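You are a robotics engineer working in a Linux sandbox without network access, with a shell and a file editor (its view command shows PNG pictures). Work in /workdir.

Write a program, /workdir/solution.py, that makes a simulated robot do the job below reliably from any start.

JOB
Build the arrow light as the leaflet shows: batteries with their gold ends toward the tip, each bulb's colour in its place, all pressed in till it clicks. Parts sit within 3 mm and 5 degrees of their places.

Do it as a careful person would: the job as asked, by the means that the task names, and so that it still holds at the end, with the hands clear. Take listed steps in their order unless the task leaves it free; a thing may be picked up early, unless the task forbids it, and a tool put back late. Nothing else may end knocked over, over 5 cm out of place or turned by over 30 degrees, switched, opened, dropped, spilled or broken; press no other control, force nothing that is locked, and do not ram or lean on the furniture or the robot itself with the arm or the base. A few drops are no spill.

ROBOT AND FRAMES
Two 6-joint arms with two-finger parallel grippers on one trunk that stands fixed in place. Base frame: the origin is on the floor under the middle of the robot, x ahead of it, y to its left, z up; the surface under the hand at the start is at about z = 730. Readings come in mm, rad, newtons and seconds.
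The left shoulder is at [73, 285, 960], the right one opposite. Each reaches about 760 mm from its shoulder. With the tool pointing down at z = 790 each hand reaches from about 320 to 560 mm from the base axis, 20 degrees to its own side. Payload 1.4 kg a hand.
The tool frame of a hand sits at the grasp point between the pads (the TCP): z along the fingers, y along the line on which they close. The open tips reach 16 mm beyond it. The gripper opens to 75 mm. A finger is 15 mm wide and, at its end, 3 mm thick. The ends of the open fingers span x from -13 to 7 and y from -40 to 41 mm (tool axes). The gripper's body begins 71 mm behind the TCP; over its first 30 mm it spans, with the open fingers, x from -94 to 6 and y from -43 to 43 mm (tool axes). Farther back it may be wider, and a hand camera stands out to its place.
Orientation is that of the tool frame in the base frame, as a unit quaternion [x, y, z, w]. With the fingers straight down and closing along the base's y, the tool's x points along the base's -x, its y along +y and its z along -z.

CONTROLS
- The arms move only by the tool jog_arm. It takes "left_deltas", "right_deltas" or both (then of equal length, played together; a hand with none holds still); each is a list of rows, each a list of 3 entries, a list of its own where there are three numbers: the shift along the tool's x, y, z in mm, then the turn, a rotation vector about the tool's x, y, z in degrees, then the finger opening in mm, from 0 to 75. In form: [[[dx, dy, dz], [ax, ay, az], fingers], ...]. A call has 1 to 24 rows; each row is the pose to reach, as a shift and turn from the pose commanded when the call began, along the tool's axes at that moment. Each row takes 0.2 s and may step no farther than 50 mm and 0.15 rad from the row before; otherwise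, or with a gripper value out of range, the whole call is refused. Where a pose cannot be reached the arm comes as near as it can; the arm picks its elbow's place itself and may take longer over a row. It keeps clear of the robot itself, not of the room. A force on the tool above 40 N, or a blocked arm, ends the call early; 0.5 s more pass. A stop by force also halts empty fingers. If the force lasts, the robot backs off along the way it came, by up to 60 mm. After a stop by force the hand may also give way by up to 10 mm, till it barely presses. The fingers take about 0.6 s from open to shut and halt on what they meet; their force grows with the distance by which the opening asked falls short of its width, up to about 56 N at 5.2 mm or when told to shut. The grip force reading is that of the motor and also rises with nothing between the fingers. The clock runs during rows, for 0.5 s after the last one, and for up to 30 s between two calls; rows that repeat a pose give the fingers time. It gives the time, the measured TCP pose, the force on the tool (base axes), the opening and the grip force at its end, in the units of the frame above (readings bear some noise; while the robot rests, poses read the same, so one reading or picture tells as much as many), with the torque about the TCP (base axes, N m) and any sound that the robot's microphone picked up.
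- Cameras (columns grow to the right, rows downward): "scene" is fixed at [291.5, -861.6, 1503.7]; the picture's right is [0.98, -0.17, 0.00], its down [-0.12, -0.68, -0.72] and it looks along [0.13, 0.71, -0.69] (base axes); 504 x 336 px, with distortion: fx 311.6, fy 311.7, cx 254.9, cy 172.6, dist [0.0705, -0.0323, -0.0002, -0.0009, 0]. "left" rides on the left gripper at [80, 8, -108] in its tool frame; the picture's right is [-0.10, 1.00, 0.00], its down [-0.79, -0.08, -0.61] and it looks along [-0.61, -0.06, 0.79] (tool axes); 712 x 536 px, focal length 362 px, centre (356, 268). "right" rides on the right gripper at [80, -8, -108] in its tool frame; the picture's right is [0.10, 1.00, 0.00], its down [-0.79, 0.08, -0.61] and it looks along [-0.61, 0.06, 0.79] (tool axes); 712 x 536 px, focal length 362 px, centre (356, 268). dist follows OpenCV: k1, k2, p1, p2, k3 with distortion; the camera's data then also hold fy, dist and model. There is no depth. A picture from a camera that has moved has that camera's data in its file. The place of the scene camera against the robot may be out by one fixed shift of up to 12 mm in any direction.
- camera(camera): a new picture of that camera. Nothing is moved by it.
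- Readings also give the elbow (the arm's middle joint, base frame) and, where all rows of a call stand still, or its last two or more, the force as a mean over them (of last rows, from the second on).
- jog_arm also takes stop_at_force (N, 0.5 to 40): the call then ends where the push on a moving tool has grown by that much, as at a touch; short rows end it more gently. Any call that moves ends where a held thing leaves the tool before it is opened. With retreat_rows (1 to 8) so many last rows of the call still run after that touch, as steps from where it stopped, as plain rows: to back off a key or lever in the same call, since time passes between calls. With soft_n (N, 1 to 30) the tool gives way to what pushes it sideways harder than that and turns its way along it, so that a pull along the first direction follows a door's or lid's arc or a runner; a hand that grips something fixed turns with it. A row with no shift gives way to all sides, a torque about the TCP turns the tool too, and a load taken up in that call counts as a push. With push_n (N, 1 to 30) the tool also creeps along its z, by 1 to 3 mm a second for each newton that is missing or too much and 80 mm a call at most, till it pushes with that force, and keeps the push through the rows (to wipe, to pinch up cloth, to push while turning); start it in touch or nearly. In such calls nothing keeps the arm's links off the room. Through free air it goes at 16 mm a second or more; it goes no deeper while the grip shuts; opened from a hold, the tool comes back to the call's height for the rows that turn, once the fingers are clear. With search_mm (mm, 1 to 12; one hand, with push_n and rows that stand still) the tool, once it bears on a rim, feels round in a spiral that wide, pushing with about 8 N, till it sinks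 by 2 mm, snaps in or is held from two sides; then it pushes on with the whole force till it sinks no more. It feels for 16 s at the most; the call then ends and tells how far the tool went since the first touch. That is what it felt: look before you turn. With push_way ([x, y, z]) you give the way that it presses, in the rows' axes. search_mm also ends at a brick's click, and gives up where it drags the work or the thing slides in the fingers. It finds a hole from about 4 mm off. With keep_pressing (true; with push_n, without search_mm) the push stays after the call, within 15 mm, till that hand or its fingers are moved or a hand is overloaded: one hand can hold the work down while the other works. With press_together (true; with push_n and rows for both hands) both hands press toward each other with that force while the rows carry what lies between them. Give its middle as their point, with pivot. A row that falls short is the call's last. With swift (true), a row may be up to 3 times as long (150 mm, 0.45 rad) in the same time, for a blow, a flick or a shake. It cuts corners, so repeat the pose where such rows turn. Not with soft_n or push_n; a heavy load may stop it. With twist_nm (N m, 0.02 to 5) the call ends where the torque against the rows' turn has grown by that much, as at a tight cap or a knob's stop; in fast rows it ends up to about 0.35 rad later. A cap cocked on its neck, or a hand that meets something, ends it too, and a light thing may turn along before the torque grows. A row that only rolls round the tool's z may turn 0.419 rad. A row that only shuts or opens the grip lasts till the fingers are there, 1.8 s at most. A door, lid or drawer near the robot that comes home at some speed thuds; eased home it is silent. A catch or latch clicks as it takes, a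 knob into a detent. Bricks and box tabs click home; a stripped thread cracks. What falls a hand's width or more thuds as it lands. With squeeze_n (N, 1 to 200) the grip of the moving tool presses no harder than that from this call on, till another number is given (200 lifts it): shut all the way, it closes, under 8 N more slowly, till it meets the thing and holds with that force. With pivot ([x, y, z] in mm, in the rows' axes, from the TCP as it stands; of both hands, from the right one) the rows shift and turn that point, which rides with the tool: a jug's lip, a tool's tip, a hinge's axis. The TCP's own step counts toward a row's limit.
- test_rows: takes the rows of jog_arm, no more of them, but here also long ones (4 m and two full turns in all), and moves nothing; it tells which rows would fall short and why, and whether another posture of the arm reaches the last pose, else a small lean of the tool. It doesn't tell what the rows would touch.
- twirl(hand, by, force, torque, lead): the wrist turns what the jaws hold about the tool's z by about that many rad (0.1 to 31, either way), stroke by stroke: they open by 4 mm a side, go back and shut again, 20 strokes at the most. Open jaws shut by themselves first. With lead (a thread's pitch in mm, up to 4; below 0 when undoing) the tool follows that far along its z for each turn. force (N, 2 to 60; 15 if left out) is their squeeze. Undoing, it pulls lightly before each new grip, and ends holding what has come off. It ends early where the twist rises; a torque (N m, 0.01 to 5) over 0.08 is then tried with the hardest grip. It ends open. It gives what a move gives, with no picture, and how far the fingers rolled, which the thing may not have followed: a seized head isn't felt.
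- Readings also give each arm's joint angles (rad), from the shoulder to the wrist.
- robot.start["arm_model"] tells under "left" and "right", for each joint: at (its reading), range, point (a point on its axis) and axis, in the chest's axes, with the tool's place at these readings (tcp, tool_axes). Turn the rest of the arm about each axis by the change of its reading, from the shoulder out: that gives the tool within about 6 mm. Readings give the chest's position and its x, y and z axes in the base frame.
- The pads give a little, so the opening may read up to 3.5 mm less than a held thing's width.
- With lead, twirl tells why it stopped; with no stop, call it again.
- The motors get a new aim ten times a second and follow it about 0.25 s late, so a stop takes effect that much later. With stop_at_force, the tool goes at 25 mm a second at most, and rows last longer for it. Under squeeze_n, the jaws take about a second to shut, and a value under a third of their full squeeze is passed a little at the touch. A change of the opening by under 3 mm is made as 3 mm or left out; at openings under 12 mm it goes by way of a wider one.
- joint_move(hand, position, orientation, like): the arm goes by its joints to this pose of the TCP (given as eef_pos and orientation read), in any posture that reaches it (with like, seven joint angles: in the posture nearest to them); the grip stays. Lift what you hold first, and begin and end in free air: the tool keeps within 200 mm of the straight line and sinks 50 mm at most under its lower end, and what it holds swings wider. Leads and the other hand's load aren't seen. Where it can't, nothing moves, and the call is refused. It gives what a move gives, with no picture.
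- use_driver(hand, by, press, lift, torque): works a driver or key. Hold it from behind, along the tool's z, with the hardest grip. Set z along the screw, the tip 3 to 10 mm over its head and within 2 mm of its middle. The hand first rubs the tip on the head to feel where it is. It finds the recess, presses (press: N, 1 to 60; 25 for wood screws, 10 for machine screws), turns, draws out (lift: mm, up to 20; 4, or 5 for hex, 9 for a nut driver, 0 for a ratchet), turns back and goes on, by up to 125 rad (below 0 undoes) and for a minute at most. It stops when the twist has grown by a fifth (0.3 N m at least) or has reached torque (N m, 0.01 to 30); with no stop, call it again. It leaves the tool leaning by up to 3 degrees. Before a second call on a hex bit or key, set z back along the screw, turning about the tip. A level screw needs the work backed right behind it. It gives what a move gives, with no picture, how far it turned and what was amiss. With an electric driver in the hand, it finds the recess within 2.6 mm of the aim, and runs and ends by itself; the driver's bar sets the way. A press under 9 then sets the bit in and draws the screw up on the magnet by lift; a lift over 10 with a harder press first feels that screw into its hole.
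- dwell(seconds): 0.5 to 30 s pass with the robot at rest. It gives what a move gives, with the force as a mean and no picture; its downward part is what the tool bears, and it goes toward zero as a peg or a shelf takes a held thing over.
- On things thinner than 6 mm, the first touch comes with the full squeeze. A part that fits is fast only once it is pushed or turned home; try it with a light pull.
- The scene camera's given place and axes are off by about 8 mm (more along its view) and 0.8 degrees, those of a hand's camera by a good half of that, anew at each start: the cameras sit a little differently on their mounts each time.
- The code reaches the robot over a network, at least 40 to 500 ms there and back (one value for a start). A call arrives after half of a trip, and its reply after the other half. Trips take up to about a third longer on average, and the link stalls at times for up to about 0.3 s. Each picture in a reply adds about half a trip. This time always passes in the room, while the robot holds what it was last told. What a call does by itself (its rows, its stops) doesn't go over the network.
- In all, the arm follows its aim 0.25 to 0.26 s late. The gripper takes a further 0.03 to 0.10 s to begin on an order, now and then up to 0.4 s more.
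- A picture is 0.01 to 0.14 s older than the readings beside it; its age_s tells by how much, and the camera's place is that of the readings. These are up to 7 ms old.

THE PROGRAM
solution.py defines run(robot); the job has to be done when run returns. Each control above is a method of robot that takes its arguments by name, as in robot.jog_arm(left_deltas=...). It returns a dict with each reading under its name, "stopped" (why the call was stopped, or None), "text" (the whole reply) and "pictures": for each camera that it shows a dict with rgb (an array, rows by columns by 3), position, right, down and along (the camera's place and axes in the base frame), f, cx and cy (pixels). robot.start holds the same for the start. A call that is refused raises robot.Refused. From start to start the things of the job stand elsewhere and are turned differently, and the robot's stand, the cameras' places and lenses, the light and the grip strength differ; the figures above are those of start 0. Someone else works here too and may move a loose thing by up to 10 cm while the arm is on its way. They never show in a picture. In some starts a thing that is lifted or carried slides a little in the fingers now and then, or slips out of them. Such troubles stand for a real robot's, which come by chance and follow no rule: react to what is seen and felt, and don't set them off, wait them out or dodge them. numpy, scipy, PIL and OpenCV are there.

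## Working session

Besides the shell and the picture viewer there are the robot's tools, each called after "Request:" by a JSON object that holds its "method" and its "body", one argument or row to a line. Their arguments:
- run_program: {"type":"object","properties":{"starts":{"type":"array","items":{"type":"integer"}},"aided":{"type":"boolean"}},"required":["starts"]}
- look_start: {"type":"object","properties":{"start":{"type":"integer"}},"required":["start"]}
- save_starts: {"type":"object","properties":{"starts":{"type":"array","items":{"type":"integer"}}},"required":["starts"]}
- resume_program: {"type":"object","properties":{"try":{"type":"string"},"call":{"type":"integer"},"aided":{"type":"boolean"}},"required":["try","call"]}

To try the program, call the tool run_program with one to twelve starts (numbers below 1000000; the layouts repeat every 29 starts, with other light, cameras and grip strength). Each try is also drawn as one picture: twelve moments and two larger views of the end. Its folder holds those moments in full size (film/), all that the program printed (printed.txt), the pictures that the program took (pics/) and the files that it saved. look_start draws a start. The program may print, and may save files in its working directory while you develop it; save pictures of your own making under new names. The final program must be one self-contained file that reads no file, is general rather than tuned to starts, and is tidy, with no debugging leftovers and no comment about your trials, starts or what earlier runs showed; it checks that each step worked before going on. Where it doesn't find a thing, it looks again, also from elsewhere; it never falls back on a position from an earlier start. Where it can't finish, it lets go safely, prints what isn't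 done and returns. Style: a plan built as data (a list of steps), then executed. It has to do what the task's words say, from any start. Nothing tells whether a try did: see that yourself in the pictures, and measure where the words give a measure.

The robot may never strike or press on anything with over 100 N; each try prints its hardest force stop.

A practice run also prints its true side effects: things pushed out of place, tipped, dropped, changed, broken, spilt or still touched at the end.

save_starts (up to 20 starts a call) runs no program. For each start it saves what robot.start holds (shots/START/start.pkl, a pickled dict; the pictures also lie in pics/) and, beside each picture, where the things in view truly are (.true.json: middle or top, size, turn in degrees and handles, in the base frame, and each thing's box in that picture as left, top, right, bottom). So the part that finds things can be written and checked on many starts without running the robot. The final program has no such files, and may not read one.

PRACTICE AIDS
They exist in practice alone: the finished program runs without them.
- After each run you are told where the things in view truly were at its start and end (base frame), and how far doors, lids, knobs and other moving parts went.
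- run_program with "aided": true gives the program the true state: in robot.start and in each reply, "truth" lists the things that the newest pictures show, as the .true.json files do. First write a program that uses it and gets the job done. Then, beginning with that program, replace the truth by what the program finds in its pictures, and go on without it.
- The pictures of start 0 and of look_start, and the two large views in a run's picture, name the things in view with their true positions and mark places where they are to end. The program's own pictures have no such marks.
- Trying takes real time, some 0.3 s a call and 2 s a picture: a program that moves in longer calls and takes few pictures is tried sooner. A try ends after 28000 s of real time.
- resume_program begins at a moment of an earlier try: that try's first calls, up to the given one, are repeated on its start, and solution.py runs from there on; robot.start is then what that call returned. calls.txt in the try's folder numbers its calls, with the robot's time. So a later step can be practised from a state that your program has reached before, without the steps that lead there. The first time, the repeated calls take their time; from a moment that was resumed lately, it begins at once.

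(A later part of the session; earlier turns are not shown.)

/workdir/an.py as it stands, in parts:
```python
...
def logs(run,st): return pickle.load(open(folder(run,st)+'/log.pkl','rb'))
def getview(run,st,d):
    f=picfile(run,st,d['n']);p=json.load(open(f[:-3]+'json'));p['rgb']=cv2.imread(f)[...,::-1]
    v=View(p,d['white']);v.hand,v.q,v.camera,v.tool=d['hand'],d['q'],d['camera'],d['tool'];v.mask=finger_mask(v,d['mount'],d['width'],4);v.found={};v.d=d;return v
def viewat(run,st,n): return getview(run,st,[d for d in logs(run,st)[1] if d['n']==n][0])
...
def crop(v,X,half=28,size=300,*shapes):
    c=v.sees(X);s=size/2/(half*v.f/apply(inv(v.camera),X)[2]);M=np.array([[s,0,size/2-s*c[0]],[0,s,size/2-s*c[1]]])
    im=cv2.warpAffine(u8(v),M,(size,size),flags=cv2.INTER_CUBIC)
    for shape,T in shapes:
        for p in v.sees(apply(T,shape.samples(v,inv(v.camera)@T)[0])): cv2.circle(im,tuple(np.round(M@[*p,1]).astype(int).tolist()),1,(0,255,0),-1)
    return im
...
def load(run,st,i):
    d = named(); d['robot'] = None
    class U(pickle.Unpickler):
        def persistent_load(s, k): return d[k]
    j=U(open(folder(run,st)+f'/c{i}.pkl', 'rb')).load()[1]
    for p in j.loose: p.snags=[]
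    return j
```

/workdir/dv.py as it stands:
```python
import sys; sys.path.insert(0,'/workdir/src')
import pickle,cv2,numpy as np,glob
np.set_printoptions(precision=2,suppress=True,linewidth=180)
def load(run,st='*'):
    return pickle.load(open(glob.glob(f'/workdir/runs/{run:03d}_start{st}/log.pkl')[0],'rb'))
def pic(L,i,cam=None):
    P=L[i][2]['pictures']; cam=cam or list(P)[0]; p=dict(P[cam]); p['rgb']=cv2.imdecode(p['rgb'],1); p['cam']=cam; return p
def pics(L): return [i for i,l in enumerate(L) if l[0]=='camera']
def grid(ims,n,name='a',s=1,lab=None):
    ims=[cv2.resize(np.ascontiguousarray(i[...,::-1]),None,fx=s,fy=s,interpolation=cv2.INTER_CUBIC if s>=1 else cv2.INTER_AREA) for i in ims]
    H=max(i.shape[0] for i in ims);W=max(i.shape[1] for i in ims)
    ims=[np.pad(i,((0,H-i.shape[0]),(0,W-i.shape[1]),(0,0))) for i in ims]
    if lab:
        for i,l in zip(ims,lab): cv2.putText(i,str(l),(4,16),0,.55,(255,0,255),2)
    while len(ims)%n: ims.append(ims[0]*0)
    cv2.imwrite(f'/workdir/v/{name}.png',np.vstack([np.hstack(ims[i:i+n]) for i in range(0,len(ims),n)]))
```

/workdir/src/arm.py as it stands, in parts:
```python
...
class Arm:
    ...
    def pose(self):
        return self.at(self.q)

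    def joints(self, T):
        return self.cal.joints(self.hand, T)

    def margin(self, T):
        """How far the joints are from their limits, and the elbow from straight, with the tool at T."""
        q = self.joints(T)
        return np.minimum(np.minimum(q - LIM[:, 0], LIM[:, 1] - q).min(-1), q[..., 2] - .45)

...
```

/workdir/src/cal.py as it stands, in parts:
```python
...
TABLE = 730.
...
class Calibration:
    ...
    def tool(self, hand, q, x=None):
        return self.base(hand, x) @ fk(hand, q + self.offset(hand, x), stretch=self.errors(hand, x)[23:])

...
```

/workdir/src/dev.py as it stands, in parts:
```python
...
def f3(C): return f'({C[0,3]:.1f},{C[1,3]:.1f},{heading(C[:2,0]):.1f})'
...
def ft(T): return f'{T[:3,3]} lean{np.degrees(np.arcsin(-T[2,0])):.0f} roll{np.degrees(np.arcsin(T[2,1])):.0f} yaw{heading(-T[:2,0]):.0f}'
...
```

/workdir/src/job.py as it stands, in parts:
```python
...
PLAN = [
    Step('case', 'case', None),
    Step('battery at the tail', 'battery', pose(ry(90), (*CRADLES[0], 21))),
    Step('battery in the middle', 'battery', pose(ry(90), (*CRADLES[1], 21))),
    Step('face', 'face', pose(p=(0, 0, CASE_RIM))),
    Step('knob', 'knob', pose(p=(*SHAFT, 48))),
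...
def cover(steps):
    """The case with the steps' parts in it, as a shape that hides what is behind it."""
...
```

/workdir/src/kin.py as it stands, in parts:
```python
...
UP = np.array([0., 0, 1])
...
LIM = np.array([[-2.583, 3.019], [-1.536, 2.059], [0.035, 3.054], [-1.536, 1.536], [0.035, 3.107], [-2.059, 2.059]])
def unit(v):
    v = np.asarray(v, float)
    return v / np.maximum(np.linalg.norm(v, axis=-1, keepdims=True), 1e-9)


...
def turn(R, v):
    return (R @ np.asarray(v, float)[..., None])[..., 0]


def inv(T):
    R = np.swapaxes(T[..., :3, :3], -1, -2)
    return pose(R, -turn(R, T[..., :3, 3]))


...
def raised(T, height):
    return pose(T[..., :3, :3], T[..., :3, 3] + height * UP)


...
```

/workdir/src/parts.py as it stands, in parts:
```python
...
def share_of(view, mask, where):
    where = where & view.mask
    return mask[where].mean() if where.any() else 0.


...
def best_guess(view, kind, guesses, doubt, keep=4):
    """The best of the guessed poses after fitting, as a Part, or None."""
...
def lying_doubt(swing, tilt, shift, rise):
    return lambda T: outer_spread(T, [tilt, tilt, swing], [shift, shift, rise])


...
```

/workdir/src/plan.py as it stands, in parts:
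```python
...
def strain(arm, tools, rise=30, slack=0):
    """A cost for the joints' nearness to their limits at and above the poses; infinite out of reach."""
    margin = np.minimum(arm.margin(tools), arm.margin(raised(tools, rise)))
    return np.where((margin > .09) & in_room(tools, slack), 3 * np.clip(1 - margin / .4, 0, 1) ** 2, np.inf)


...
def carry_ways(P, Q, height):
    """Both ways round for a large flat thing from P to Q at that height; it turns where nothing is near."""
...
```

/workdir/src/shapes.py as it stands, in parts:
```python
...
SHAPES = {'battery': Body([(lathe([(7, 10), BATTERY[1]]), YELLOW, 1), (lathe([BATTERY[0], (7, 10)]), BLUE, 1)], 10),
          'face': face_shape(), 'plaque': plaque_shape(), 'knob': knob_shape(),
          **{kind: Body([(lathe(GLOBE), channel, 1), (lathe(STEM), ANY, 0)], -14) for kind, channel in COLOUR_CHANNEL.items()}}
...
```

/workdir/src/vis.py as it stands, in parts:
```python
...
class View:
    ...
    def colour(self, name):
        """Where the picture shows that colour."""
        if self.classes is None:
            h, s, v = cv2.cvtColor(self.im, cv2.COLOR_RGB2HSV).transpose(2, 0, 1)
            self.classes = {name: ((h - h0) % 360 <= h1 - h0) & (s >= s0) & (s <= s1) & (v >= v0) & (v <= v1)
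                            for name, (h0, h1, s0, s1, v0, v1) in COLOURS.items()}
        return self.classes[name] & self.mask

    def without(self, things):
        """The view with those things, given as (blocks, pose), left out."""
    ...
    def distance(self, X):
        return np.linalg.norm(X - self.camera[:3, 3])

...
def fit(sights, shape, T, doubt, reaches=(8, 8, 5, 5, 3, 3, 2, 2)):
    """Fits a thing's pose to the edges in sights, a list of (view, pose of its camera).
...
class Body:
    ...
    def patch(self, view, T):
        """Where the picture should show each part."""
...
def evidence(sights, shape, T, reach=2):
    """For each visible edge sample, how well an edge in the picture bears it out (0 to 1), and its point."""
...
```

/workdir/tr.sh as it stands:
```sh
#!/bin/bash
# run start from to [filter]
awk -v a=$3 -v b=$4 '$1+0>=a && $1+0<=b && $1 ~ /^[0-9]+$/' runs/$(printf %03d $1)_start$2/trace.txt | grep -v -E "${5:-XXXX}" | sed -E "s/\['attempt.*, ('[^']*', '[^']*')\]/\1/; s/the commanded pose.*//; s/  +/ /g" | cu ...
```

View /workdir/runs/042_start82/film.png

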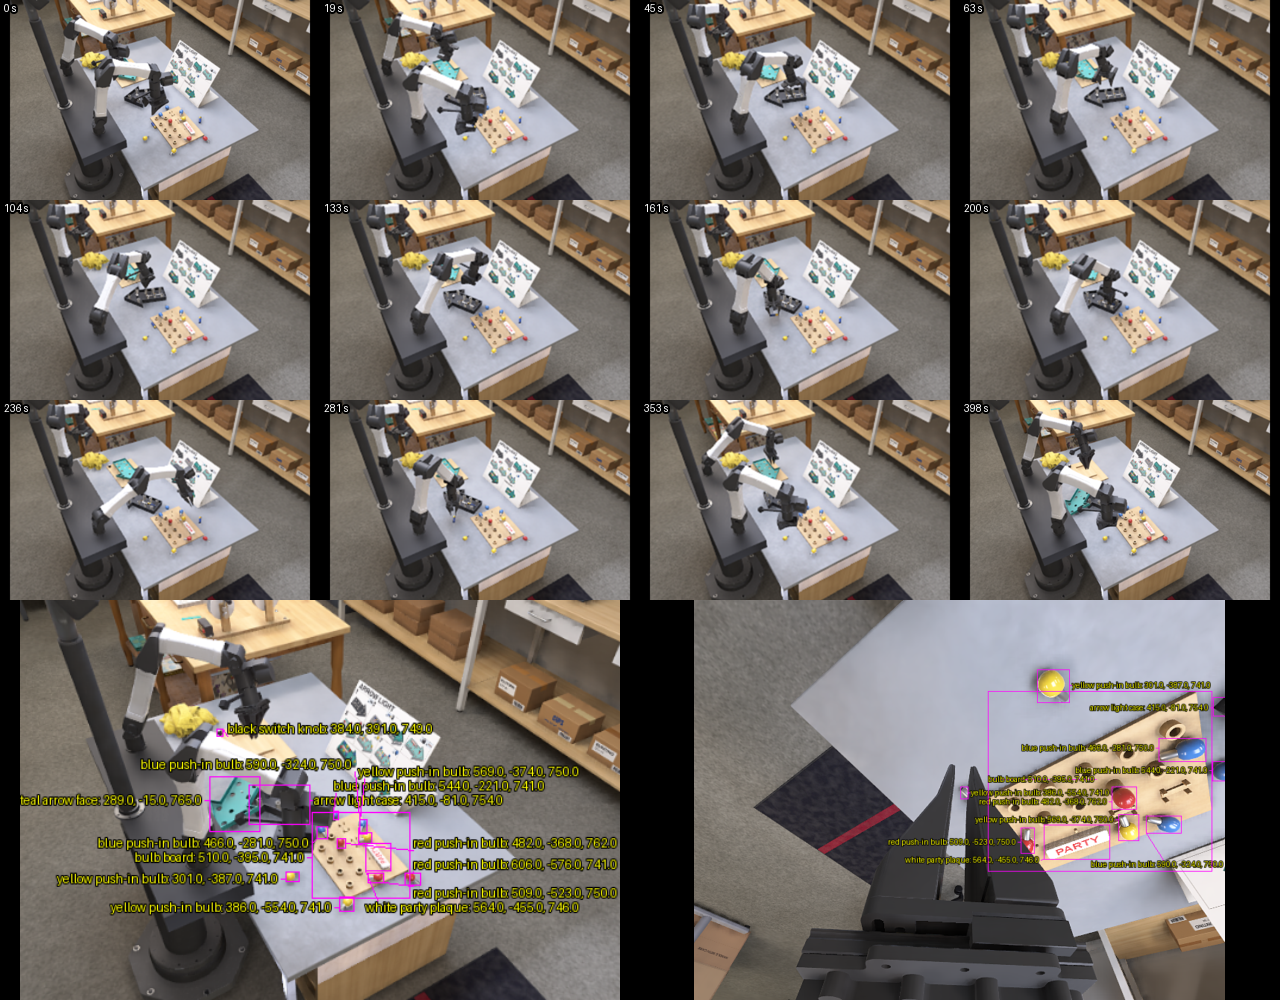

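```bash
cd /workdir && cat src/plan.py
```

```text
# ---------------------------------------------------------------- planning grasps and places

def box_faces(low, high, step):
    axes = [np.linspace(a, b, int((b - a) / step) + 2) for a, b in zip(low, high)]
    P = np.stack(np.meshgrid(*axes), -1).reshape(-1, 3)
    return P[((P == low) | (P == high)).any(1)]


def finger_points():
    """Points on one finger, whose inner face is at y = 0."""
    ridge, thick = np.array(FINGER_RIDGE)[::-1], np.array(FINGER_THICK + [(26, -50), (30, -62)])[::-1]
    points = []
    for z in (15.5, 13, 10, 6, 2, -3, -8, -14, -21, -28, -35, -42, -49, -60):
        back, outer = np.interp(z, ridge[:, 1], ridge[:, 0]), np.interp(z, thick[:, 1], thick[:, 0])
        step = 4.5 if z > -10 else 9
        points += itertools.product(np.linspace(back, 6.3, int((6.3 - back) / step) + 2), np.linspace(0, outer, int(outer / 12) + 2), [z])
    return np.array(points)


FINGER_RIDGE = [(-4.5, 15.5), (-11, 10), (-31, -6), (-56, -28), (-78, -42), (-96, -49)]
FINGER = finger_points()
FINGER_CORNERS = FINGER[ConvexHull(FINGER).vertices]
PALM = np.vstack([box_faces((-97, -52, -96), (10, 52, -68), 15), box_faces((-20, -68, -96), (10, 68, -62), 15), HAND[HAND[:, 2] < -60],
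                  combinations([78], (-8, 8), [-98]).T, combinations((91, 104), (-24, -8, 8, 24), [-112]).T, combinations([-97, 10], (-52, 0, 52), [-130]).T])


def fingers(points, opening):
    points = points + [0, opening / 2, 0]
    return np.vstack([points, points * [1, -1, 1]])


def hand_points(opening):
    return np.vstack([fingers(FINGER, opening), PALM])


def lowest(tools, opening):
    """The height of the hand's lowest point."""
    points = np.vstack([fingers(FINGER_CORNERS, opening), HAND[HAND[:, 2] < -60]])
    return (tools[..., 2, :3] @ points.T).min(-1) + tools[..., 2, 3]


class Ground:
    """The heights of things that lie on the table, given as (blocks, pose)."""

    CELL, CORNER, MARGINS = 1.5, np.array([60., -900.]), (0, 1.5, 3, 4.5, 6, 9, 15)

    def __init__(self, things):
        heights = np.full((600, 1200), TABLE, np.float32)
        blocks = [apply(T, block) for blocks, T in things for block in blocks]
        for X in sorted(blocks, key=lambda X: X[:, 2].max()):
            cells = np.round((X[:, :2] - self.CORNER)[:, ::-1] / self.CELL * 8).astype(np.int32)
            cv2.fillConvexPoly(heights, cv2.convexHull(cells), float(X[:, 2].max()), shift=3)
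        sizes = [2 * round(margin / self.CELL) + 1 for margin in self.MARGINS]
        self.layers = np.array([cv2.dilate(heights, cv2.getStructuringElement(cv2.MORPH_ELLIPSE, (n, n))) for n in sizes])

    def heights(self, X):
        """For each margin, the greatest height within it of each point."""
        i = np.clip(np.round((np.asarray(X)[..., :2] - self.CORNER) / self.CELL).astype(int), 0, [599, 1199])
        return self.layers[:, i[..., 0], i[..., 1]]

    def room(self, X):
        """How far the points may stray sideways and still be above everything; -1 if they are not."""
        free = (X[:, 2] > self.heights(X) + 1).all(1).sum()
        return self.MARGINS[free - 1] if free else -1


LEANS = (-36, -33, -28, -20, -10, -5, 0, 5, 10, 20, 28, 34, 39, 43, 47, 51)
Hold = namedtuple('Hold', 'point closing width opening pads skews rolls cost leans flips', defaults=((0,), (0,), 0, LEANS, (0, 180)))
Hold.__doc__ = """A way to hold a thing. point and closing are in its own frame; a thing that is round about its z
and held across has no closing. pads tell where between the fingers the point may lie, best first."""
Grasp = namedtuple('Grasp', 'hold tool cost')
PAD_MIDDLE = -2.


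def pads(*depths, x=PAD_MIDDLE):
    return [(x, 0, depth) for depth in depths]


def either_way(*angles):
    return [0] + [s * angle for angle in angles for s in (-1, 1)]


HOLDS = {
    'case': [Hold((-14.5, v, 26), (0, 1, 0), 31.5, 41, pads(2, 5), leans=LEANS[3:-5]) for v in (39.25, -39.25)],
    'face': [Hold((u, v, 13), (0, 1, 0), 3, 16, pads(10), cost=abs(u + 10) / 15) for u in (-10, 5, -30, -55) for v in (53.5, -53.5)],
    'battery': [Hold((0, 0, 0), None, 14, opening, pads(9.5, 11, 12.5), either_way(10), either_way(8), cost) for opening, cost in ((27, 0), (21, 4))],
    'plaque': [Hold((u, 0, 0), (0, 1, 0), 28, 42, pads(10, 12, 14), either_way(8), either_way(8), abs(u) / 12) for u in either_way(18, 36)],
    'knob': [Hold((0, 0, 0), None, 21, 34, pads(9, 11, 7) + pads(11, x=1.5))],
    **{kind: [Hold((0, 0, 0), None, 25.7, opening, pads(6, 8, 10), either_way(15, 30), either_way(10, 20), cost) for opening, cost in ((38, 0), (32, 4))]
       for kind in COLOUR_CHANNEL}}
SPARE_BATTERY_HOLDS = [
    *(Hold((0, 0, u), None, 14, opening, pads(11, 12.5) + pads(11, 13, x=3), either_way(10, 20), either_way(8, 16, 24), abs(u) / 5 + cost)
      for opening, cost in ((27, 2), (21, 6)) for u in either_way(15)),
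    *(Hold((0, 0, u), None, 14, 19, pads(13.5) + pads(13.5, x=3), either_way(12), either_way(12), 8 + abs(u) / 5) for u in either_way(4, 8, 12, 16, 20)),
    Hold((0, 0, 0), UP, 50, 64, pads(8, 10, 12) + pads(12, x=3), cost=4)]
SPARE_BULB_HOLDS = [
    *(Hold((0, 0, 0), None, 25.7, opening, pads(9, 11.5), range(-90, 90, 15), either_way(10, 20, 28, 35, 40, 45), cost) for opening, cost in ((38, 2), (33, 6))),
    Hold((0, 0, -9), UP, 47, 62, pads(8, 10, 12), cost=6),
    Hold((0, 0, -23), None, 11.2, 25, pads(11, 13, x=3), either_way(10, 20, 30), either_way(8, 16), 7, LEANS[-6:], (0,))]
SPARE_HOLDS = {  # only good for moving a part out of a corner, or in from afar
    'case': [Hold((u, v, SOCKET_TOP - 5), None, 19, 29, pads(7, 9, 11), cost=abs(u + 14.5) / 15) for u, v in SOCKETS],
    'battery': SPARE_BATTERY_HOLDS,
    'plaque': [Hold((u, 0, 0), (0, 1, 0), 28, 38, pads(12, 14, x=3), either_way(8, 16), either_way(8), 3 + abs(u) / 12) for u in either_way(20, 40)],
    'knob': [Hold((0, 0, 0), None, 21, 30, pads(11, 13, x=1.5), either_way(12), either_way(10, 20), 4)],
    **{kind: SPARE_BULB_HOLDS for kind in COLOUR_CHANNEL}}


def grasps(holds, P):
    """For each hold on a thing at P: the hold, the tool's poses and their costs."""
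    for hold in holds:
        standing = hold.closing is None and abs(P[2, 2]) > .8
        if (hold.closing is UP or hold.point[2] < -20) and abs(P[2, 2]) > .5:
            continue
        y = np.array([0., 1, 0]) if standing else unit(np.cross(UP, P[:3, 2])) if hold.closing is None else P[:3, :3] @ hold.closing
        x = unit(np.cross(y, UP))
        flip, skew, lean, roll, pad = combinations(range(0, 360, 15) if standing else hold.flips, (0,) if standing else hold.skews,
                                                   hold.leans, (0,) if standing else hold.rolls, range(len(hold.pads)))
        points = np.array(hold.pads)[pad.astype(int)]
        tools = pinned(np.c_[x, y, np.cross(x, y)] @ down(flip + skew, lean, roll), points, apply(P, hold.point))
        crooked = (skew / max(15, skew.max() / 1.5)) ** 2 + (roll / max(9, roll.max() / 3)) ** 2 + (lean / 32) ** 2
        yield hold, tools, hold.cost + crooked + np.linalg.norm(points - hold.pads[0], axis=1) / 2


def backed(tool, distance):
    """The tool's pose drawn back as steeply as it can be without the fingers moving sideways."""
    return pose(tool[:3, :3], tool[:3, 3] + distance * unit(UP - tool[:3, 1] * tool[2, 1]))


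def pinched(kind, hold, G):
    """The thing's pose in the tool, G, once the pads have centred it and turned it flat to themselves."""
    y, axis = np.array([0., 1, 0]), G[:3, 2]
    closing = unit(y - axis * axis[1]) if hold.closing is None else G[:3, :3] @ hold.closing
    R = G[:3, :3] if kind in GLOBES and hold.closing is None else onto(closing * np.sign(closing[1]), y) @ G[:3, :3]
    return pinned(R, hold.point, apply(G, hold.point) * [1, 0, 1])


def strain(arm, tools, rise=30, slack=0):
    """A cost for the joints' nearness to their limits at and above the poses; infinite out of reach."""
    margin = np.minimum(arm.margin(tools), arm.margin(raised(tools, rise)))
    return np.where((margin > .09) & in_room(tools, slack), 3 * np.clip(1 - margin / .4, 0, 1) ** 2, np.inf)


def feasible(arm, ground, tools, cost, opening, rise=30, least=1.5, width=None, slack=0):
    """The poses that the arm reaches with room for its hand, as (cost, pose), about the cheapest first.

    Given the width to which the fingers will close, they need room for that too, and one may rest on the table till then."""
    dip = np.maximum(0, TABLE + 1.01 - lowest(tools, opening))
    clear = dip == 0 if width is None else lowest(tools, width) > TABLE
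    cost, points = np.where(clear, cost + dip + strain(arm, tools, rise, slack), np.inf), hand_points(opening)
    for i in np.argsort(cost)[:np.isfinite(cost).sum()]:
        tool = raised(tools[i], dip[i])
        room = ground.room(apply(tool, points))
        if room >= least:
            closing = 15 if width is None else ground.room(apply(tool, fingers(FINGER, width + 5)))
            if closing >= 0:
                yield cost[i] + 6 / max(room, 1) + 3 / max(closing, 1) - .2, tools[i]


def shunned(tools, tried):
    """A cost for being turned much like the poses that were tried in vain."""
    return sum(8 * np.exp(((tools[:, :3, :3] * T[:3, :3]).sum((1, 2)) - 3) / .15) for T in tried)


def cheapest(options, among=25):
    """The cheapest of the first few options, which begin with their cost; None if there are none."""
    return min(itertools.islice(options, among), key=lambda option: option[0], default=None)


def placings(kind, P, G):
    """The tool's poses, with their costs, that put a thing held as G at P or as good as."""
    spins = np.arange(0, 360, 6) if kind in ROUND else np.zeros(1)
    tools = P @ pose(rz(spins)) @ inv(G)
    return tools, 12 * tools[:, 2, 1] ** 2 + 4 * (1 + tools[:, 2, 2])


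def grounded(tools, kind, G, opening):
    """The tool's poses at the height at which the part held as G, or else the opening hand, just meets the table."""
    part = apply(tools @ G, np.vstack(SHAPES[kind].blocks))[..., 2].min(-1)
    return raised(tools, (TABLE - np.minimum(part, lowest(tools, opening) - 1.1))[..., None])


def layings(kind, G, opening):
    """The tool's best poses, with their costs, for laying a part held as G down along x at the origin.

    A knob that cannot be stood upright is laid on its side."""
    lean, roll = combinations(range(-40, 41, 4), range(-24, 25, 4))
    axes = down(0, lean, roll) @ G[:3, :3]
    slope = np.degrees(np.arcsin(np.clip(axes[:, 2, 2], -1, 1)))
    tilt = np.abs(slope - np.degrees(np.arcsin(LYING[kind][2, 2])))
    tilt = np.minimum(tilt, 38 + np.abs(slope)) if kind == 'knob' else tilt
    along = axes[:, :, 0 if LYING[kind][2, 2] > .9 else 2]
    tools = grounded(pinned(down(-heading(along.T), lean, roll), G[:3, 3], TABLE * UP), kind, G, opening)
    cost = tilt / 3 + (lean / 32) ** 2 + (roll / 14) ** 2 + np.abs((tools @ G)[:, 2, 3] - TABLE - LYING[kind][2, 3]) / 2
    best = np.argsort(cost)[:16]
    return raised(tools[best], -TABLE), cost[best] - cost.min()


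def misfit(kind, G):
    """A cost for putting a part in when it is held as G; infinite where it cannot go in."""
    x, y, z = -G[..., 0, 2], -G[..., 1, 2], -G[..., 2, 2]
    slant = np.degrees(np.arctan2(x, z))
    if kind == 'battery':
        return np.where((np.abs(y) < .1) & (np.abs(z) < .22) & (np.abs(G[..., 0, 3] - PAD_MIDDLE) < 6), 0, np.inf)
    if kind in COLOUR_CHANNEL:
        return np.where((np.abs(y) < .2) & (slant > 22) & (slant < 48), np.maximum(slant - 36, 0) / 4, np.inf)
    return np.where((np.abs(y) < .2) & (np.abs(slant) < (50 if kind == 'knob' else 30)), 0, np.inf)


def toppling(kind, G):
    """A cost for how far from upright a knob that is held as G would have to be put down."""
    return np.maximum(0, np.degrees(np.arccos(np.clip(-G[..., 2, 2], -1, 1))) - 35) / 4 * (kind == 'knob')


def followed(grasp, before, part):
    """The grasp's tool pose, shifted and swung as the part has been since it was at before."""
    axis = 2 if part.kind in ROUND else 0
    swing = heading(part.T[:2, axis]) - heading(before[:2, axis]) if abs(before[2, axis]) < .8 else 0
    point = apply(inv(grasp.tool) @ before, grasp.hold.point)
    return pinned(rz(swing) @ grasp.tool[:3, :3], point, apply(part.T, grasp.hold.point))


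def carry_ways(P, Q, height):
    """Both ways round for a large flat thing from P to Q at that height; it turns where nothing is near."""
    first, last = heading(P[:2, 0]), heading(Q[:2, 0])
    short = (last - first + 180) % 360 - 180
    for swing in (short, short - 360 * np.sign(short)):
        a, b = ([np.clip(T[0, 3], 345, 520) if abs(swing) > 8 else T[0, 3], T[1, 3]] for T in (P, Q))
        keys = np.array([[*P[:2, 3], 0], [*a, 0], [*b, swing], [*Q[:2, 3], swing]])
        run = np.r_[0, np.cumsum(np.linalg.norm(np.diff(keys, axis=0) * [1, 1, 4], axis=1) + 1e-6)]
        x, y, yaw = (np.interp(np.linspace(0, run[-1], int(run[-1] / 22) + 2), run, key) for key in keys.T)
        yield pose(rz(first + yaw), np.c_[x, y, np.full(len(x), height)])


def reaches_along(arm, tools):
    """Whether the arm can follow the poses without a jump."""
    return arm.margin(tools).min() > .07 and np.abs(np.diff(arm.joints(tools), axis=0)).max() < .6
```

```bash
cd /workdir && cat > t72.py <<'EOF'
exec(open('an.py').read())
np.set_printoptions(precision=2,suppress=True,linewidth=200)
j=load(42,82,3); arm=j.arms['left']
for n in (205,208):
    v=viewat(42,82,n); d=v.d; G=d['held'][1]; C=d['things']['case']
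    P=d['tool']@G; seat=C@PLAN[3].seat; tool=raised(seat@inv(G),40)
    across = unit(turn(tool[:3, :3], G[:3, 3] * [0, 1, 0]) * [1, 1, 0])
    print(n,'P',f3(P),P[2,3],ft(d['tool']),'hover',ft(tool), arm.joints(tool),arm.margin(tool))
    for name,T in [('hover',tool)]+[(s,pose(p=s*across+25*UP)@tool) for s in (95,65,-60)]:
        print(' ',name,strain(arm,T),arm.margin(T))
        for way in carry_ways(P,T@G,TABLE+78):
            tools=np.concatenate([way,[T@G]])@inv(G); q=arm.joints(tools); m=arm.margin(tools)
            k=m.argmin(); print('     ',len(way),'margin %.3f at %d'%(m.min(),k),q[k],'jump %.2f'%np.abs(np.diff(q,axis=0)).max())
print(LIM.T)
EOF
python3 t72.py; grep -c "find_case" runs/04[2]_start*/trace.txt; for f in runs/03[3-9]_start*/trace.txt runs/042*/trace.txt; do awk '/======== 3 /{a=1} /======== 4 /{a=0} a&&/find_case|FAILED/{print FILENAME, $0}' $f | cut -c1-150; done
```

```text
205 P (467.5,269.6,-88.9) 801.52179584844 [521.03 262.69 824.05] lean10 roll-0 yaw91 hover [363.81 -99.41 826.34] lean10 roll-0 yaw-60 [ 0.93  1.1   0.75  1.12  1.53 -0.16] 0.3028852978950389
  hover 1.024252584962372 0.3028852978950389
      33 margin 0.288 at 32 [ 0.93  1.1   0.74  1.13  1.53 -0.16] jump 0.07
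      43 margin -1.045 at 15 [0.25 0.7  1.47 1.15 1.56 3.1 ] jump 6.18
  95 inf -0.2070498617129819
      32 margin -0.207 at 30 [ 0.74  1.35  0.24  1.38  1.51 -0.26] jump 0.13
      42 margin -1.031 at 16 [ 0.22  0.79  1.32  1.21  1.54 -3.09] jump 6.18
  65 inf -0.2070498617129819
      33 margin -0.207 at 33 [ 0.8   1.3   0.24  1.43  1.51 -0.28] jump 0.24
      42 margin -1.119 at 15 [ 0.22  0.76  1.36  1.2   1.56 -3.18] jump 6.18
  -60 inf 0.2670674119632142
      34 margin 0.267 at 34 [ 1.04  1.06  0.72  1.19  1.55 -0.05] jump 0.08
      43 margin -1.083 at 15 [ 0.29  0.65  1.57  1.11  1.55 -3.14] jump 6.17
208 P (385.0,-15.0,-141.9) 896.9821410435985 [420.27 -48.8  928.16] lean-15 roll-10 yaw40 hover [ 363.93 -100.09  825.06] lean10 roll0 yaw-60 [ 0.93  1.11  0.73  1.13  1.53 -0.16] 0.28437078009813904
  hover 1.2400272019477794 0.28437078009813904
      20 margin 0.045 at 8 [0.86 1.22 0.5  1.31 1.68 0.76] jump 0.09
      49 margin -1.112 at 19 [ 0.68  0.95  1.02  1.35  1.55 -3.17] jump 6.19
  95 inf -0.2070498617129819
      20 margin -0.207 at 5 [0.78 1.35 0.24 1.46 1.7  0.95] jump 0.15
      49 margin -1.091 at 20 [ 0.61  1.02  0.89  1.41  1.55 -3.15] jump 6.19
  65 inf -0.2070498617129819
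      20 margin -0.207 at 7 [0.81 1.35 0.24 1.44 1.68 0.79] jump 0.21
      49 margin -1.067 at 20 [ 0.63  0.99  0.95  1.38  1.54 -3.13] jump 6.19
  -60 inf 0.24320207893328188
      20 margin 0.135 at 7 [0.89 1.18 0.59 1.28 1.69 0.88] jump 0.09
      49 margin -1.065 at 19 [ 0.73  0.91  1.1   1.31  1.54 -3.12] jump 6.18
[[-2.58 -1.54  0.04 -1.54  0.04 -2.06]
 [ 3.02  2.06  3.05  1.54  3.11  2.06]]
runs/042_start80/trace.txt:2
runs/042_start81/trace.txt:3
runs/042_start82/trace.txt:8
runs/042_start83/trace.txt:2
runs/042_start84/trace.txt:2
runs/042_start85/trace.txt:2
runs/042_start86/trace.txt:2
runs/042_start87/trace.txt:3
runs/042_start88/trace.txt:2
runs/042_start89/trace.txt:2
runs/042_start90/trace.txt:2
runs/042_start91/trace.txt:3
runs/033_start0/trace.txt  201   476 find_case 
runs/033_start21/trace.txt  341   643 find_case 
runs/034_start8/trace.txt  262   467 find_case 
runs/036_start53/trace.txt  214   429 find_case 
runs/036_start53/trace.txt  242   492 find_case 
runs/036_start56/trace.txt  146   307 FAILED no way to take the face ['attempt:2347', 'fetch:2173', 'pick_up:2107', 'new:2449', 'neighbour_in_the_way:
runs/036_start56/trace.txt  152   318 FAILED no way to take the face ['attempt:2347', 'fetch:2173', 'pick_up:2107', 'new:2449', 'neighbour_in_the_way:
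runs/036_start56/trace.txt  158   329 FAILED no way to take the face ['attempt:2347', 'fetch:2173', 'pick_up:2107', 'new:2449', 'neighbour_in_the_way:
runs/036_start56/trace.txt  164   340 FAILED no way to take the face ['attempt:2347', 'fetch:2173', 'pick_up:2107', 'new:2449', 'neighbour_in_the_way:
runs/036_start56/trace.txt  170   351 FAILED no way to take the face ['attempt:2347', 'fetch:2173', 'pick_up:2107', 'new:2449', 'neighbour_in_the_way:
runs/036_start56/trace.txt  176   363 FAILED no way to take the face ['attempt:2347', 'fetch:2173', 'pick_up:2107', 'new:2449', 'neighbour_in_the_way:
runs/037_start56/trace.txt  148   309 FAILED no way to take the face ['attempt:2390', 'fetch:2205', 'pick_up:2139', 'new:2492', 'neighbour_in_the_way:
runs/037_start56/trace.txt  148   309 find_case 
runs/037_start56/trace.txt  167   350 find_case 
runs/038_start58/trace.txt  194   394 find_case 
runs/038_start63/trace.txt  321   617 FAILED stopped in row 6 (left hand): the held thing left the tool; the commanded pose is now the measured one ['
runs/038_start63/trace.txt  324   622 find_case 
runs/038_start63/trace.txt  345   678 find_case 
runs/038_start66/trace.txt  179   386 find_case 
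runs/039_start79/trace.txt  220   421 find_case 
runs/042_start82/trace.txt  205   365 find_case 
runs/042_start82/trace.txt  208   370 FAILED no way to carry the face ['attempt:2430', 'put_in:2316', 'line_up:2272', 'bring:1944']
runs/042_start82/trace.txt  212   376 find_case 
runs/042_start82/trace.txt  215   377 FAILED no room for the case ['attempt:2425', 'place_case:2053']
runs/042_start82/trace.txt  215   377 find_case 
runs/042_start82/trace.txt  218   380 FAILED no room for the case ['attempt:2425', 'place_case:2053']
runs/042_start82/trace.txt  218   380 find_case 
runs/042_start82/trace.txt  221   383 FAILED no room for the case ['attempt:2425', 'place_case:2053']
runs/042_start82/trace.txt  221   383 find_case 
runs/042_start82/trace.txt  224   386 FAILED no room for the case ['attempt:2425', 'place_case:2053']
runs/042_start82/trace.txt  224   386 find_case 
runs/042_start82/trace.txt  227   390 FAILED no room for the case ['attempt:2425', 'place_case:2053']
runs/042_start87/trace.txt  220   447 find_case 
```

```bash
cd /workdir && ./tr.sh 42 80 825 850; cat > t73.py <<'EOF'
exec(open('an.py').read())
ims=[]
for st in (80,91):
  V=[d for d in logs(42,st)[1]][-6:]
  for d in V:
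    v=getview(42,st,d); C=d['things']['case']; v.cover=cover([PLAN[3]]),inv(C)@v.camera
    step=PLAN[4]; others=[(SHAPES[o.kind].blocks,C@o.seat) for o in PLAN[6:]]
    w=v.without(others); T=C@step.seat
    b=best_guess(w,'knob',[T],lying_doubt(2,1,2,1.5)); b2=best_guess(v,'knob',[T],lying_doubt(2,1,2,1.5))
    print(st,d['n'],round(v.distance(T[:3,3])),b and (b.score,b.place-T[:3,3]),b2 and (b2.score,b2.place-T[:3,3]))
    im=crop(v,T[:3,3],45,240,(SHAPES['knob'],T)); ims.append(im)
grid(ims,6)
EOF
python3 t73.py; sed -n 1,110p src/parts.py
```

```text
 825 1426 height_over 2.1 F[ 0.5 -0.9 8.7]
 826 1428 height_over 3.1 F[ 1.4 -0.4 14.5]
 827 1429 # heard: snap
 829 1432 press_home clicked True
 832 1435 look r ['case'] (357.4,-57.8,48.3) err[-2.6 -0.8 0. ] dyaw0.3
 832 1435 shows True err[-2.5 -1.3 -0.5]
 835 1438 look r ['case'] (357.7,-58.0,48.2) err[-2.3 -1. 0. ] dyaw0.2
 835 1438 shows True err[-2.3 -1. 0. ] dyaw0.2
 835 1438 shows False err[-2.3 -0.8 0. ]
 838 1442 look r ['case'] (357.7,-58.1,48.2) err[-2.3 -1.1 0. ] dyaw0.2
 838 1442 shows False err[-2.3 -1. 0. ]
 841 1445 look r ['case'] (357.7,-58.3,48.1) err[-2.3 -1.3 0. ] dyaw0.1
 841 1445 shows False err[-2.2 -1.2 0. ]
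 845 1453 look r ['board', 'case'] (357.9,-58.4,48.1) err[-2.1 -1.4 0. ] dyaw0.1
 845 1453 shows False err[-2.1 -1.3 0. ]
 845 1453 shows True err[-2.2 -1.4 0. ] dyaw0.1
 845 1453 shows True err[-2. -1.6 -0.5]
 845 1453 shows True err[-1.4 -1.1 -0.5]
 845 1453 shows True err[-1.3 -2.2 -0.5]
 845 1453 shows True err[-1.6 -1.4 -0.5]
 845 1453 shows True err[-1.7 -1.3 -0.5]
 845 1453 shows True err[-1.7 -1.8 -0.5]
 845 1453 shows True err[-2.1 -1.6 -0.5]
 845 1453 shows True err[-2.2 -1.2 -0.5]
 845 1453 shows True err[-1.8 -1.8 -0.5]
80 820 182 None None
80 832 210 (np.float64(26.709344291794107), array([0.09, 0.36, 0.64])) (np.float64(26.709344291794107), array([0.09, 0.36, 0.64]))
80 835 369 None None
80 838 195 None None
80 841 229 None None
80 845 229 None None
91 784 187 (np.float64(38.64692771857606), array([ 0.67, -0.9 ,  3.74])) (np.float64(38.64692771857606), array([ 0.67, -0.9 ,  3.74]))
91 797 211 None None
91 800 370 None None
91 803 194 None None
91 806 227 None None
91 810 228 None None
# ---------------------------------------------------------------- finding the loose parts

LEVELS = TABLE + np.array([0, BOARD_TOP, CASE_RIM + FACE_PLATE])


class Part:
    """A loose part. Bulbs, batteries and the knob have z along their axis, toward the globe's top,
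    the gold end and the lid; a bulb's origin is the middle of its globe.

    flat tells that it rests squarely on what is under it; snags are the grasps that did not get it."""

    def __init__(self, kind, T, score=0.):
        self.kind, self.T, self.score, self.snags, self.flat = kind, T, score, [], False

    @property
    def place(self):
        return self.T[:3, 3]

    def overlaps(self, other):
        reach = {'face': 400, 'plaque': 60, 'battery': 13}.get(self.kind, 20) if self.kind == other.kind else 12
        return np.linalg.norm(self.place - other.place) < reach


def filled(mask, size):
    mask = cv2.morphologyEx(mask.astype(np.uint8), cv2.MORPH_CLOSE, cv2.getStructuringElement(cv2.MORPH_ELLIPSE, (size, size)))
    return cv2.drawContours(mask, cv2.findContours(mask, cv2.RETR_EXTERNAL, cv2.CHAIN_APPROX_SIMPLE)[0], -1, 1, -1)


def hulls_of(mask):
    return [cv2.convexHull(c) for c in cv2.findContours(filled(mask, 3), cv2.RETR_EXTERNAL, cv2.CHAIN_APPROX_SIMPLE)[0]]


def on_table(view, X):
    """Whether a part could lie at X. Near the leaflet, which has pictures of parts, there has to be table round it."""
    inside = 150 < X[0] < 780 and abs(X[1]) < 730 and TABLE - 6 < X[2] < TABLE + 90
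    if not inside or X[0] < LEAFLET + 10 or X[1] < -200:
        return inside
    px = view.sees(ring(28, X[2], 16, X))
    cols, rows = np.round(px[view.free(px)]).astype(int).T
    return view.colour('table')[rows, cols].sum() > 2


def spots(view, mask, radius, level):
    """The middles, at that level, of the patches that are about twice radius thick."""
    depth, found = cv2.distanceTransform(np.pad(mask, 1), cv2.DIST_L2, 5)[1:-1, 1:-1], []
    rows, cols = np.nonzero((depth >= cv2.dilate(depth, np.ones((7, 7), np.uint8))) & (depth > 2.5))
    for i in np.argsort(-depth[rows, cols])[:150]:
        X = view.on_level([cols[i], rows[i]], level)
        away = apply(inv(view.camera), X)[2]
        size = depth[rows[i], cols[i]] * away / view.f / radius
        if on_table(view, X) and away < 560 and .55 < size < 1.7 and all(np.linalg.norm(X - Y) > 1.4 * radius for Y in found):
            found.append(X)
    return found


def share_of(view, mask, where):
    where = where & view.mask
    return mask[where].mean() if where.any() else 0.


def outward_shape(kind, T):
    """What shows of a part at T; a standing bulb's stem is inside something."""
    return GLOBES[kind] if kind in GLOBES and T[2, 2] > .95 else SHAPES[kind]


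def judge(view, kind, T):
    """How much speaks for that part at T, and the share of its edges that the picture shows."""
    shape = outward_shape(kind, T)
    seen = evidence([(view, view.camera)], shape, T)[0]
    if len(seen) < 14:
        return -99., 0.
    score, share = (seen - .4).sum(), seen.mean()
    if kind in ROUND:
        patch = shape.patch(view, inv(view.camera) @ T)
        if kind == 'battery':
            wanted = [(patch == 1, view.colour('gold') | view.colour('yellow'), .15), (patch == 2, view.colour('navy'), .4)]
        else:
            wanted = [(patch == 1, view.colour('dim' if kind == 'knob' else kind), .35)]
        for where, mask, least in wanted:
            if (where & view.mask).sum() > 25 and share_of(view, mask, where) < least:
                return -99., 0.
        if kind in COLOUR_CHANNEL:
            stem = (patch == 2) & view.mask
            score -= .25 * np.sqrt(stem.sum()) * share_of(view, view.colour('wood') | view.colour(kind), stem)
    return score, share


def best_guess(view, kind, guesses, doubt, keep=4):
    """The best of the guessed poses after fitting, as a Part, or None."""
    sights, best = [(view, view.camera)], None
    if len(guesses) > keep:
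        guesses = sorted(guesses, key=lambda T: -(evidence(sights, outward_shape(kind, T), T, 4)[0] - .4).sum())[:keep]
    for T in guesses:
        T = fit(sights, outward_shape(kind, T), T, doubt(T), (7, 5, 4, 3, 2, 2))[0]
        score, share = judge(view, kind, T)
        if share > (.72 if kind == 'knob' else .45) and (best is None or score > best.score):
            best = Part(kind, T, score)
    return best


def best_of(parts):
    return max(filter(None, parts), key=lambda part: part.score, default=None)


def lying_doubt(swing, tilt, shift, rise):
    return lambda T: outer_spread(T, [tilt, tilt, swing], [shift, shift, rise])


def rested(view, part, ground):
    """The part fitted again as resting squarely on what is under it, where that fits as well."""
```

View /workdir/v/a.png

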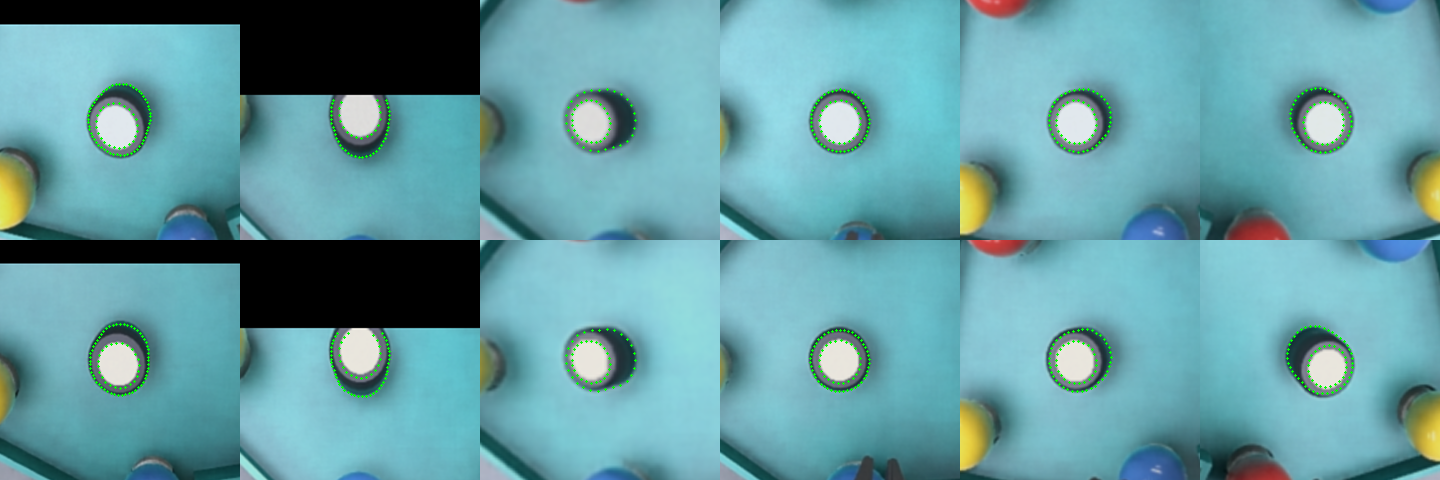

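```bash
cd /workdir && grep -n "def colour" -A32 src/vis.py; grep -n "def knob_shape" -A16 src/shapes.py; cat > t73.py <<'EOF'
exec(open('an.py').read())
for st in (80,91):
  V=[d for d in logs(42,st)[1]][-6:]
  for d in V:
    v=getview(42,st,d); C=d['things']['case']; v.cover=cover([PLAN[3]]),inv(C)@v.camera
    T=C@PLAN[4].seat; shape=SHAPES['knob']
    T=fit([(v,v.camera)],shape,T,lying_doubt(2,1,2,1.5)(T),(7,5,4,3,2,2))[0]
    seen=evidence([(v,v.camera)],shape,T)[0]; patch=shape.patch(v,inv(v.camera)@T)
    print(st,d['n'],len(seen),seen.mean().round(2),'dim',share_of(v,v.colour('dim'),patch==1).round(2),np.percentile(v.im[patch==1],[20,50,80],axis=0).round().tolist(),d['white'])
EOF
python3 t73.py; for f in runs/03[3-9]_start*/trace.txt runs/042*/trace.txt; do awk '/======== 4 /{a=1} /======== 5 /{a=0} a&&/shows False|disown/{print FILENAME, $0}' $f | cut -c1-150; done
```

```text
120:    def colour(self, name):
121-        """Where the picture shows that colour."""
122-        if self.classes is None:
123-            h, s, v = cv2.cvtColor(self.im, cv2.COLOR_RGB2HSV).transpose(2, 0, 1)
124-            self.classes = {name: ((h - h0) % 360 <= h1 - h0) & (s >= s0) & (s <= s1) & (v >= v0) & (v <= v1)
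125-                            for name, (h0, h1, s0, s1, v0, v1) in COLOURS.items()}
126-        return self.classes[name] & self.mask
127-
128-    def without(self, things):
129-        """The view with those things, given as (blocks, pose), left out."""
130-        covered, rest = np.zeros(self.mask.shape, np.uint8), copy.copy(self)
131-        for X in (apply(inv(self.camera) @ T, block) for blocks, T in things for block in blocks):
132-            if X[:, 2].min() > 20:
133-                cv2.fillConvexPoly(covered, cv2.convexHull(np.round(np.clip(self.pixels(X), -2000, 2000)).astype(np.int32)), 1)
134-        rest.mask = self.mask & (cv2.dilate(covered, np.ones((7, 7), np.uint8)) == 0)
135-        return rest
136-
137-    def from_tool(self, mount, opening):
138-        """The view with the tool's frame in place of the base's."""
139-        view = copy.copy(self)
140-        view.camera, view.mask = mount, finger_mask(self, mount, opening, 3)
141-        return view
142-
143-    def hides(self, T, P):
144-        """Which points of a thing the cover hides; T: thing to camera."""
145-        if self.cover is None or np.linalg.norm((self.cover[1] @ T)[:3, 3]) > 180:
146-            return np.zeros(len(P), bool)
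147-        solid, eye = self.cover
148-        return solid.hidden(apply(eye @ T, P), eye[:3, 3])
149-
150-    def samples(self, shape, T):
151-        found = shape.samples(self, T)
152-        shown = ~self.hides(T, found[0])
101:def knob_shape():
102-    ends = Shape()
103-    ends.circle((0, 0), 7.3, 10, 1, GREY, 24)
104-    ends.circle((0, 0), 3.9, -10, -1, GREY, 24)
105-    ends.post((0, 0), 9.7, -9.9, 9.9)
106-    return Body([(lathe(KNOB), GREY, -1)], edges=ends)
107-
108-
109-COLOUR_CHANNEL = {'red': RED, 'yellow': YELLOW, 'blue': BLUE}
110-SHAPES = {'battery': Body([(lathe([(7, 10), BATTERY[1]]), YELLOW, 1), (lathe([BATTERY[0], (7, 10)]), BLUE, 1)], 10),
111-          'face': face_shape(), 'plaque': plaque_shape(), 'knob': knob_shape(),
112-          **{kind: Body([(lathe(GLOBE), channel, 1), (lathe(STEM), ANY, 0)], -14) for kind, channel in COLOUR_CHANNEL.items()}}
113-GLOBES = {kind: Body([(lathe(GLOBE), channel, 1)]) for kind, channel in COLOUR_CHANNEL.items()}
114-FACE_BOARD = [at_height(oblong((0, 0), 155, 115), BOARD_TOP), at_height(oblong((0, 0), 125, 50), 21)]
115-CASE_FOOT = at_height(np.vstack([a + np.outer(np.linspace(0, 1, 14), b - a) * size + a * (size - 1)
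116-                                 for a, b in zip(ARROW, np.roll(ARROW, -1, 0)) for size in (1, .66, .33)]), 3)
117-ROUND = ('battery', 'knob', *COLOUR_CHANNEL)
80 820 84 0.91 dim 0.27 [[46.0, 75.0, 81.0], [119.0, 125.0, 141.0], [225.0, 232.0, 237.0]] [184. 183. 194.]
80 832 53 0.9 dim 0.43 [[48.0, 74.0, 81.0], [100.0, 105.0, 118.0], [221.0, 220.0, 219.0]] [184. 183. 194.]
80 835 51 0.97 dim 0.34 [[40.0, 62.0, 68.0], [107.0, 123.0, 133.0], [219.0, 219.0, 218.0]] [184. 183. 194.]
80 838 71 0.92 dim 0.25 [[78.0, 97.0, 109.0], [125.0, 130.0, 145.0], [225.0, 232.0, 237.0]] [184. 183. 194.]
80 841 65 0.92 dim 0.29 [[67.0, 91.0, 100.0], [126.0, 130.0, 145.0], [225.0, 232.0, 237.0]] [184. 183. 194.]
80 845 65 0.92 dim 0.29 [[64.0, 89.0, 99.0], [123.0, 127.0, 140.0], [225.0, 232.0, 232.0]] [184. 183. 194.]
91 784 81 0.88 dim 0.45 [[41.0, 71.0, 78.0], [102.0, 106.0, 120.0], [231.0, 228.0, 221.0]] [178. 185. 208.]
91 797 58 0.9 dim 0.23 [[47.0, 81.0, 89.0], [115.0, 119.0, 135.0], [233.0, 230.0, 222.0]] [178. 185. 208.]
91 800 51 0.96 dim 0.28 [[37.0, 61.0, 68.0], [114.0, 126.0, 139.0], [232.0, 229.0, 221.0]] [178. 185. 208.]
91 803 71 0.88 dim 0.34 [[67.0, 87.0, 97.0], [113.0, 118.0, 132.0], [233.0, 230.0, 222.0]] [178. 185. 208.]
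91 806 65 0.9 dim 0.26 [[56.0, 83.0, 92.0], [123.0, 128.0, 142.0], [233.0, 230.0, 221.0]] [178. 185. 208.]
91 810 67 0.9 dim 0.24 [[35.0, 58.0, 63.0], [122.0, 127.0, 141.0], [233.0, 230.0, 221.0]] [178. 185. 208.]
runs/036_start31/trace.txt  351   673 shows False err[-2.1  1.2  0. ]
runs/036_start38/trace.txt  240   439 shows False err[-0.8 -1.   0. ]
runs/036_start57/trace.txt  263   478 shows False err[-0.4 -0.8  0. ]
runs/038_start55/trace.txt  243   490 shows False err[-0.8 -0.3  0. ]
runs/038_start66/trace.txt  242   504 shows False err[-1.7 -1.   0. ]
runs/039_start73/trace.txt  271   470 shows False err[-1.4 -0.6  0. ]
runs/039_start78/trace.txt  250   515 shows False err[-2.5 -0.8  0. ]
runs/042_start89/trace.txt  258   527 shows False err[-1.6 -1.   0. ]
```

```bash
cd /workdir && grep -h "inspect NONE at knob" runs/03[3-9]_start*/trace.txt runs/042*/trace.txt | cut -c1-120; grep -n "COLOURS = " -A8 src/vis.py; grep -n "class Body" -A62 src/vis.py; nproc
```

```text
102:COLOURS = {  # ranges of hue, saturation and value
103-    'red': (340, 375, .5, 1, 40, 999), 'yellow': (42, 68, .43, 1, 50, 999), 'blue': (195, 222, .45, 1, 40, 999),
104-    'navy': (222, 245, .33, 1, 25, 999), 'gold': (25, 48, .64, 1, 40, 999), 'teal': (150, 197, .2, 1, 25, 999),
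105-    'pink': (335, 375, .2, 1, 60, 999), 'wood': (20, 48, .13, .6, 90, 999), 'dark': (0, 360, 0, .5, 0, 85), 'dim': (0, 360, 0, .5, 0, 122),
106-    'white': (0, 360, 0, .06, 140, 999), 'table': (200, 260, .045, .22, 100, 999)}
107-
108-
109-class View:
110-    """One picture, balanced so that the table has its usual colour.
244:class Body:
245-    """A thing that is seen by its silhouette: one or two convex parts as (points, channel, sign).
246-
247-    sign tells whether the channel is higher (1) or lower (-1) inside; the second part lies below
248-    the level z = split and the first above it."""
249-
250-    def __init__(self, parts, split=0., edges=None):
251-        self.parts, self.split, self.edges = parts, split, edges
252-        self.blocks = [part[0] for part in parts]
253-
254-    def hulls(self, view, T):
255-        out = []
256-        for P, _, _ in self.parts:
257-            px = view.pixels(apply(T, P))
258-            order = cv2.convexHull(px.astype(np.float32), returnPoints=False)[:, 0]
259-            out.append((P[order], px[order]))
260-        return out
261-
262-    def samples(self, view, T):
263-        hulls, out = self.hulls(view, T), []
264-        front = int(inv(T)[2, 3] < self.split)
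265-        for k, ((P, px), (_, channel, sign)) in enumerate(zip(hulls, self.parts)):
266-            step = np.roll(px, -1, 0) - px
267-            lengths = np.maximum(np.linalg.norm(step, axis=1), 1e-9)
268-            ends = np.cumsum(lengths)
269-            s = np.linspace(0, ends[-1], int(np.clip(ends[-1] / 3, 12, 120)), endpoint=False)
270-            i = np.minimum(np.searchsorted(ends, s), len(P) - 1)
271-            Q = P[i] + (1 - (ends[i] - s) / lengths[i])[:, None] * (np.roll(P, -1, 0)[i] - P[i])
272-            at, inward = view.pixels(apply(T, Q)), unit(np.c_[-step[i, 1], step[i, 0]])
273-            ok, channels, signs = view.free(at), np.full(len(Q), channel), np.full(len(Q), sign)
274-            if len(hulls) > 1:
275-                depth = depth_inside(hulls[1 - k][1], at)
276-                over = (depth > 1.5) & (k == front)
277-                ok &= over | (depth < -1.5)
278-                channels[over], signs[over] = (channel, sign) if k == 0 else (self.parts[0][1], -self.parts[0][2])
279-            out.append((Q[ok], (inward * np.where(signs < 0, -1, 1)[:, None])[ok], signs[ok] != 0, channels[ok]))
280-        if self.edges is not None:
281-            out.append(self.edges.samples(view, T))
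282-        return tuple(np.concatenate(column) for column in zip(*out))
283-
284-    def patch(self, view, T):
285-        """Where the picture should show each part."""
286-        image = np.zeros(view.mask.shape, np.uint8)
287-        layers = list(enumerate(self.hulls(view, T), 1))
288-        for k, (_, px) in layers[::1 if inv(T)[2, 3] < self.split else -1]:
289-            cv2.fillConvexPoly(image, np.round(np.clip(px, -2000, 2000) * 8).astype(np.int32), k, shift=3)
290-        return image
291-
292-
293-def evidence(sights, shape, T, reach=2):
294-    """For each visible edge sample, how well an edge in the picture bears it out (0 to 1), and its point."""
295-    found = []
296-    for view, C in sights:
297-        P, normal, signed, channel = view.samples(shape, inv(C) @ T)
298-        if len(P):
299-            off, strength = view.edges(view.pixels(apply(inv(C) @ T, P)), normal, signed, channel, reach)
300-            found.append(np.c_[np.minimum(strength / 14, 1) * np.exp(-(off / reach) ** 2), P])
301-    found = np.vstack(found) if found else np.zeros((0, 4))
302-    return found[:, 0], found[:, 1:]
303-
304-
305-def depth_inside(hull, px):
306-    """How far the pixels are inside a convex polygon (below zero outside)."""
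2
```

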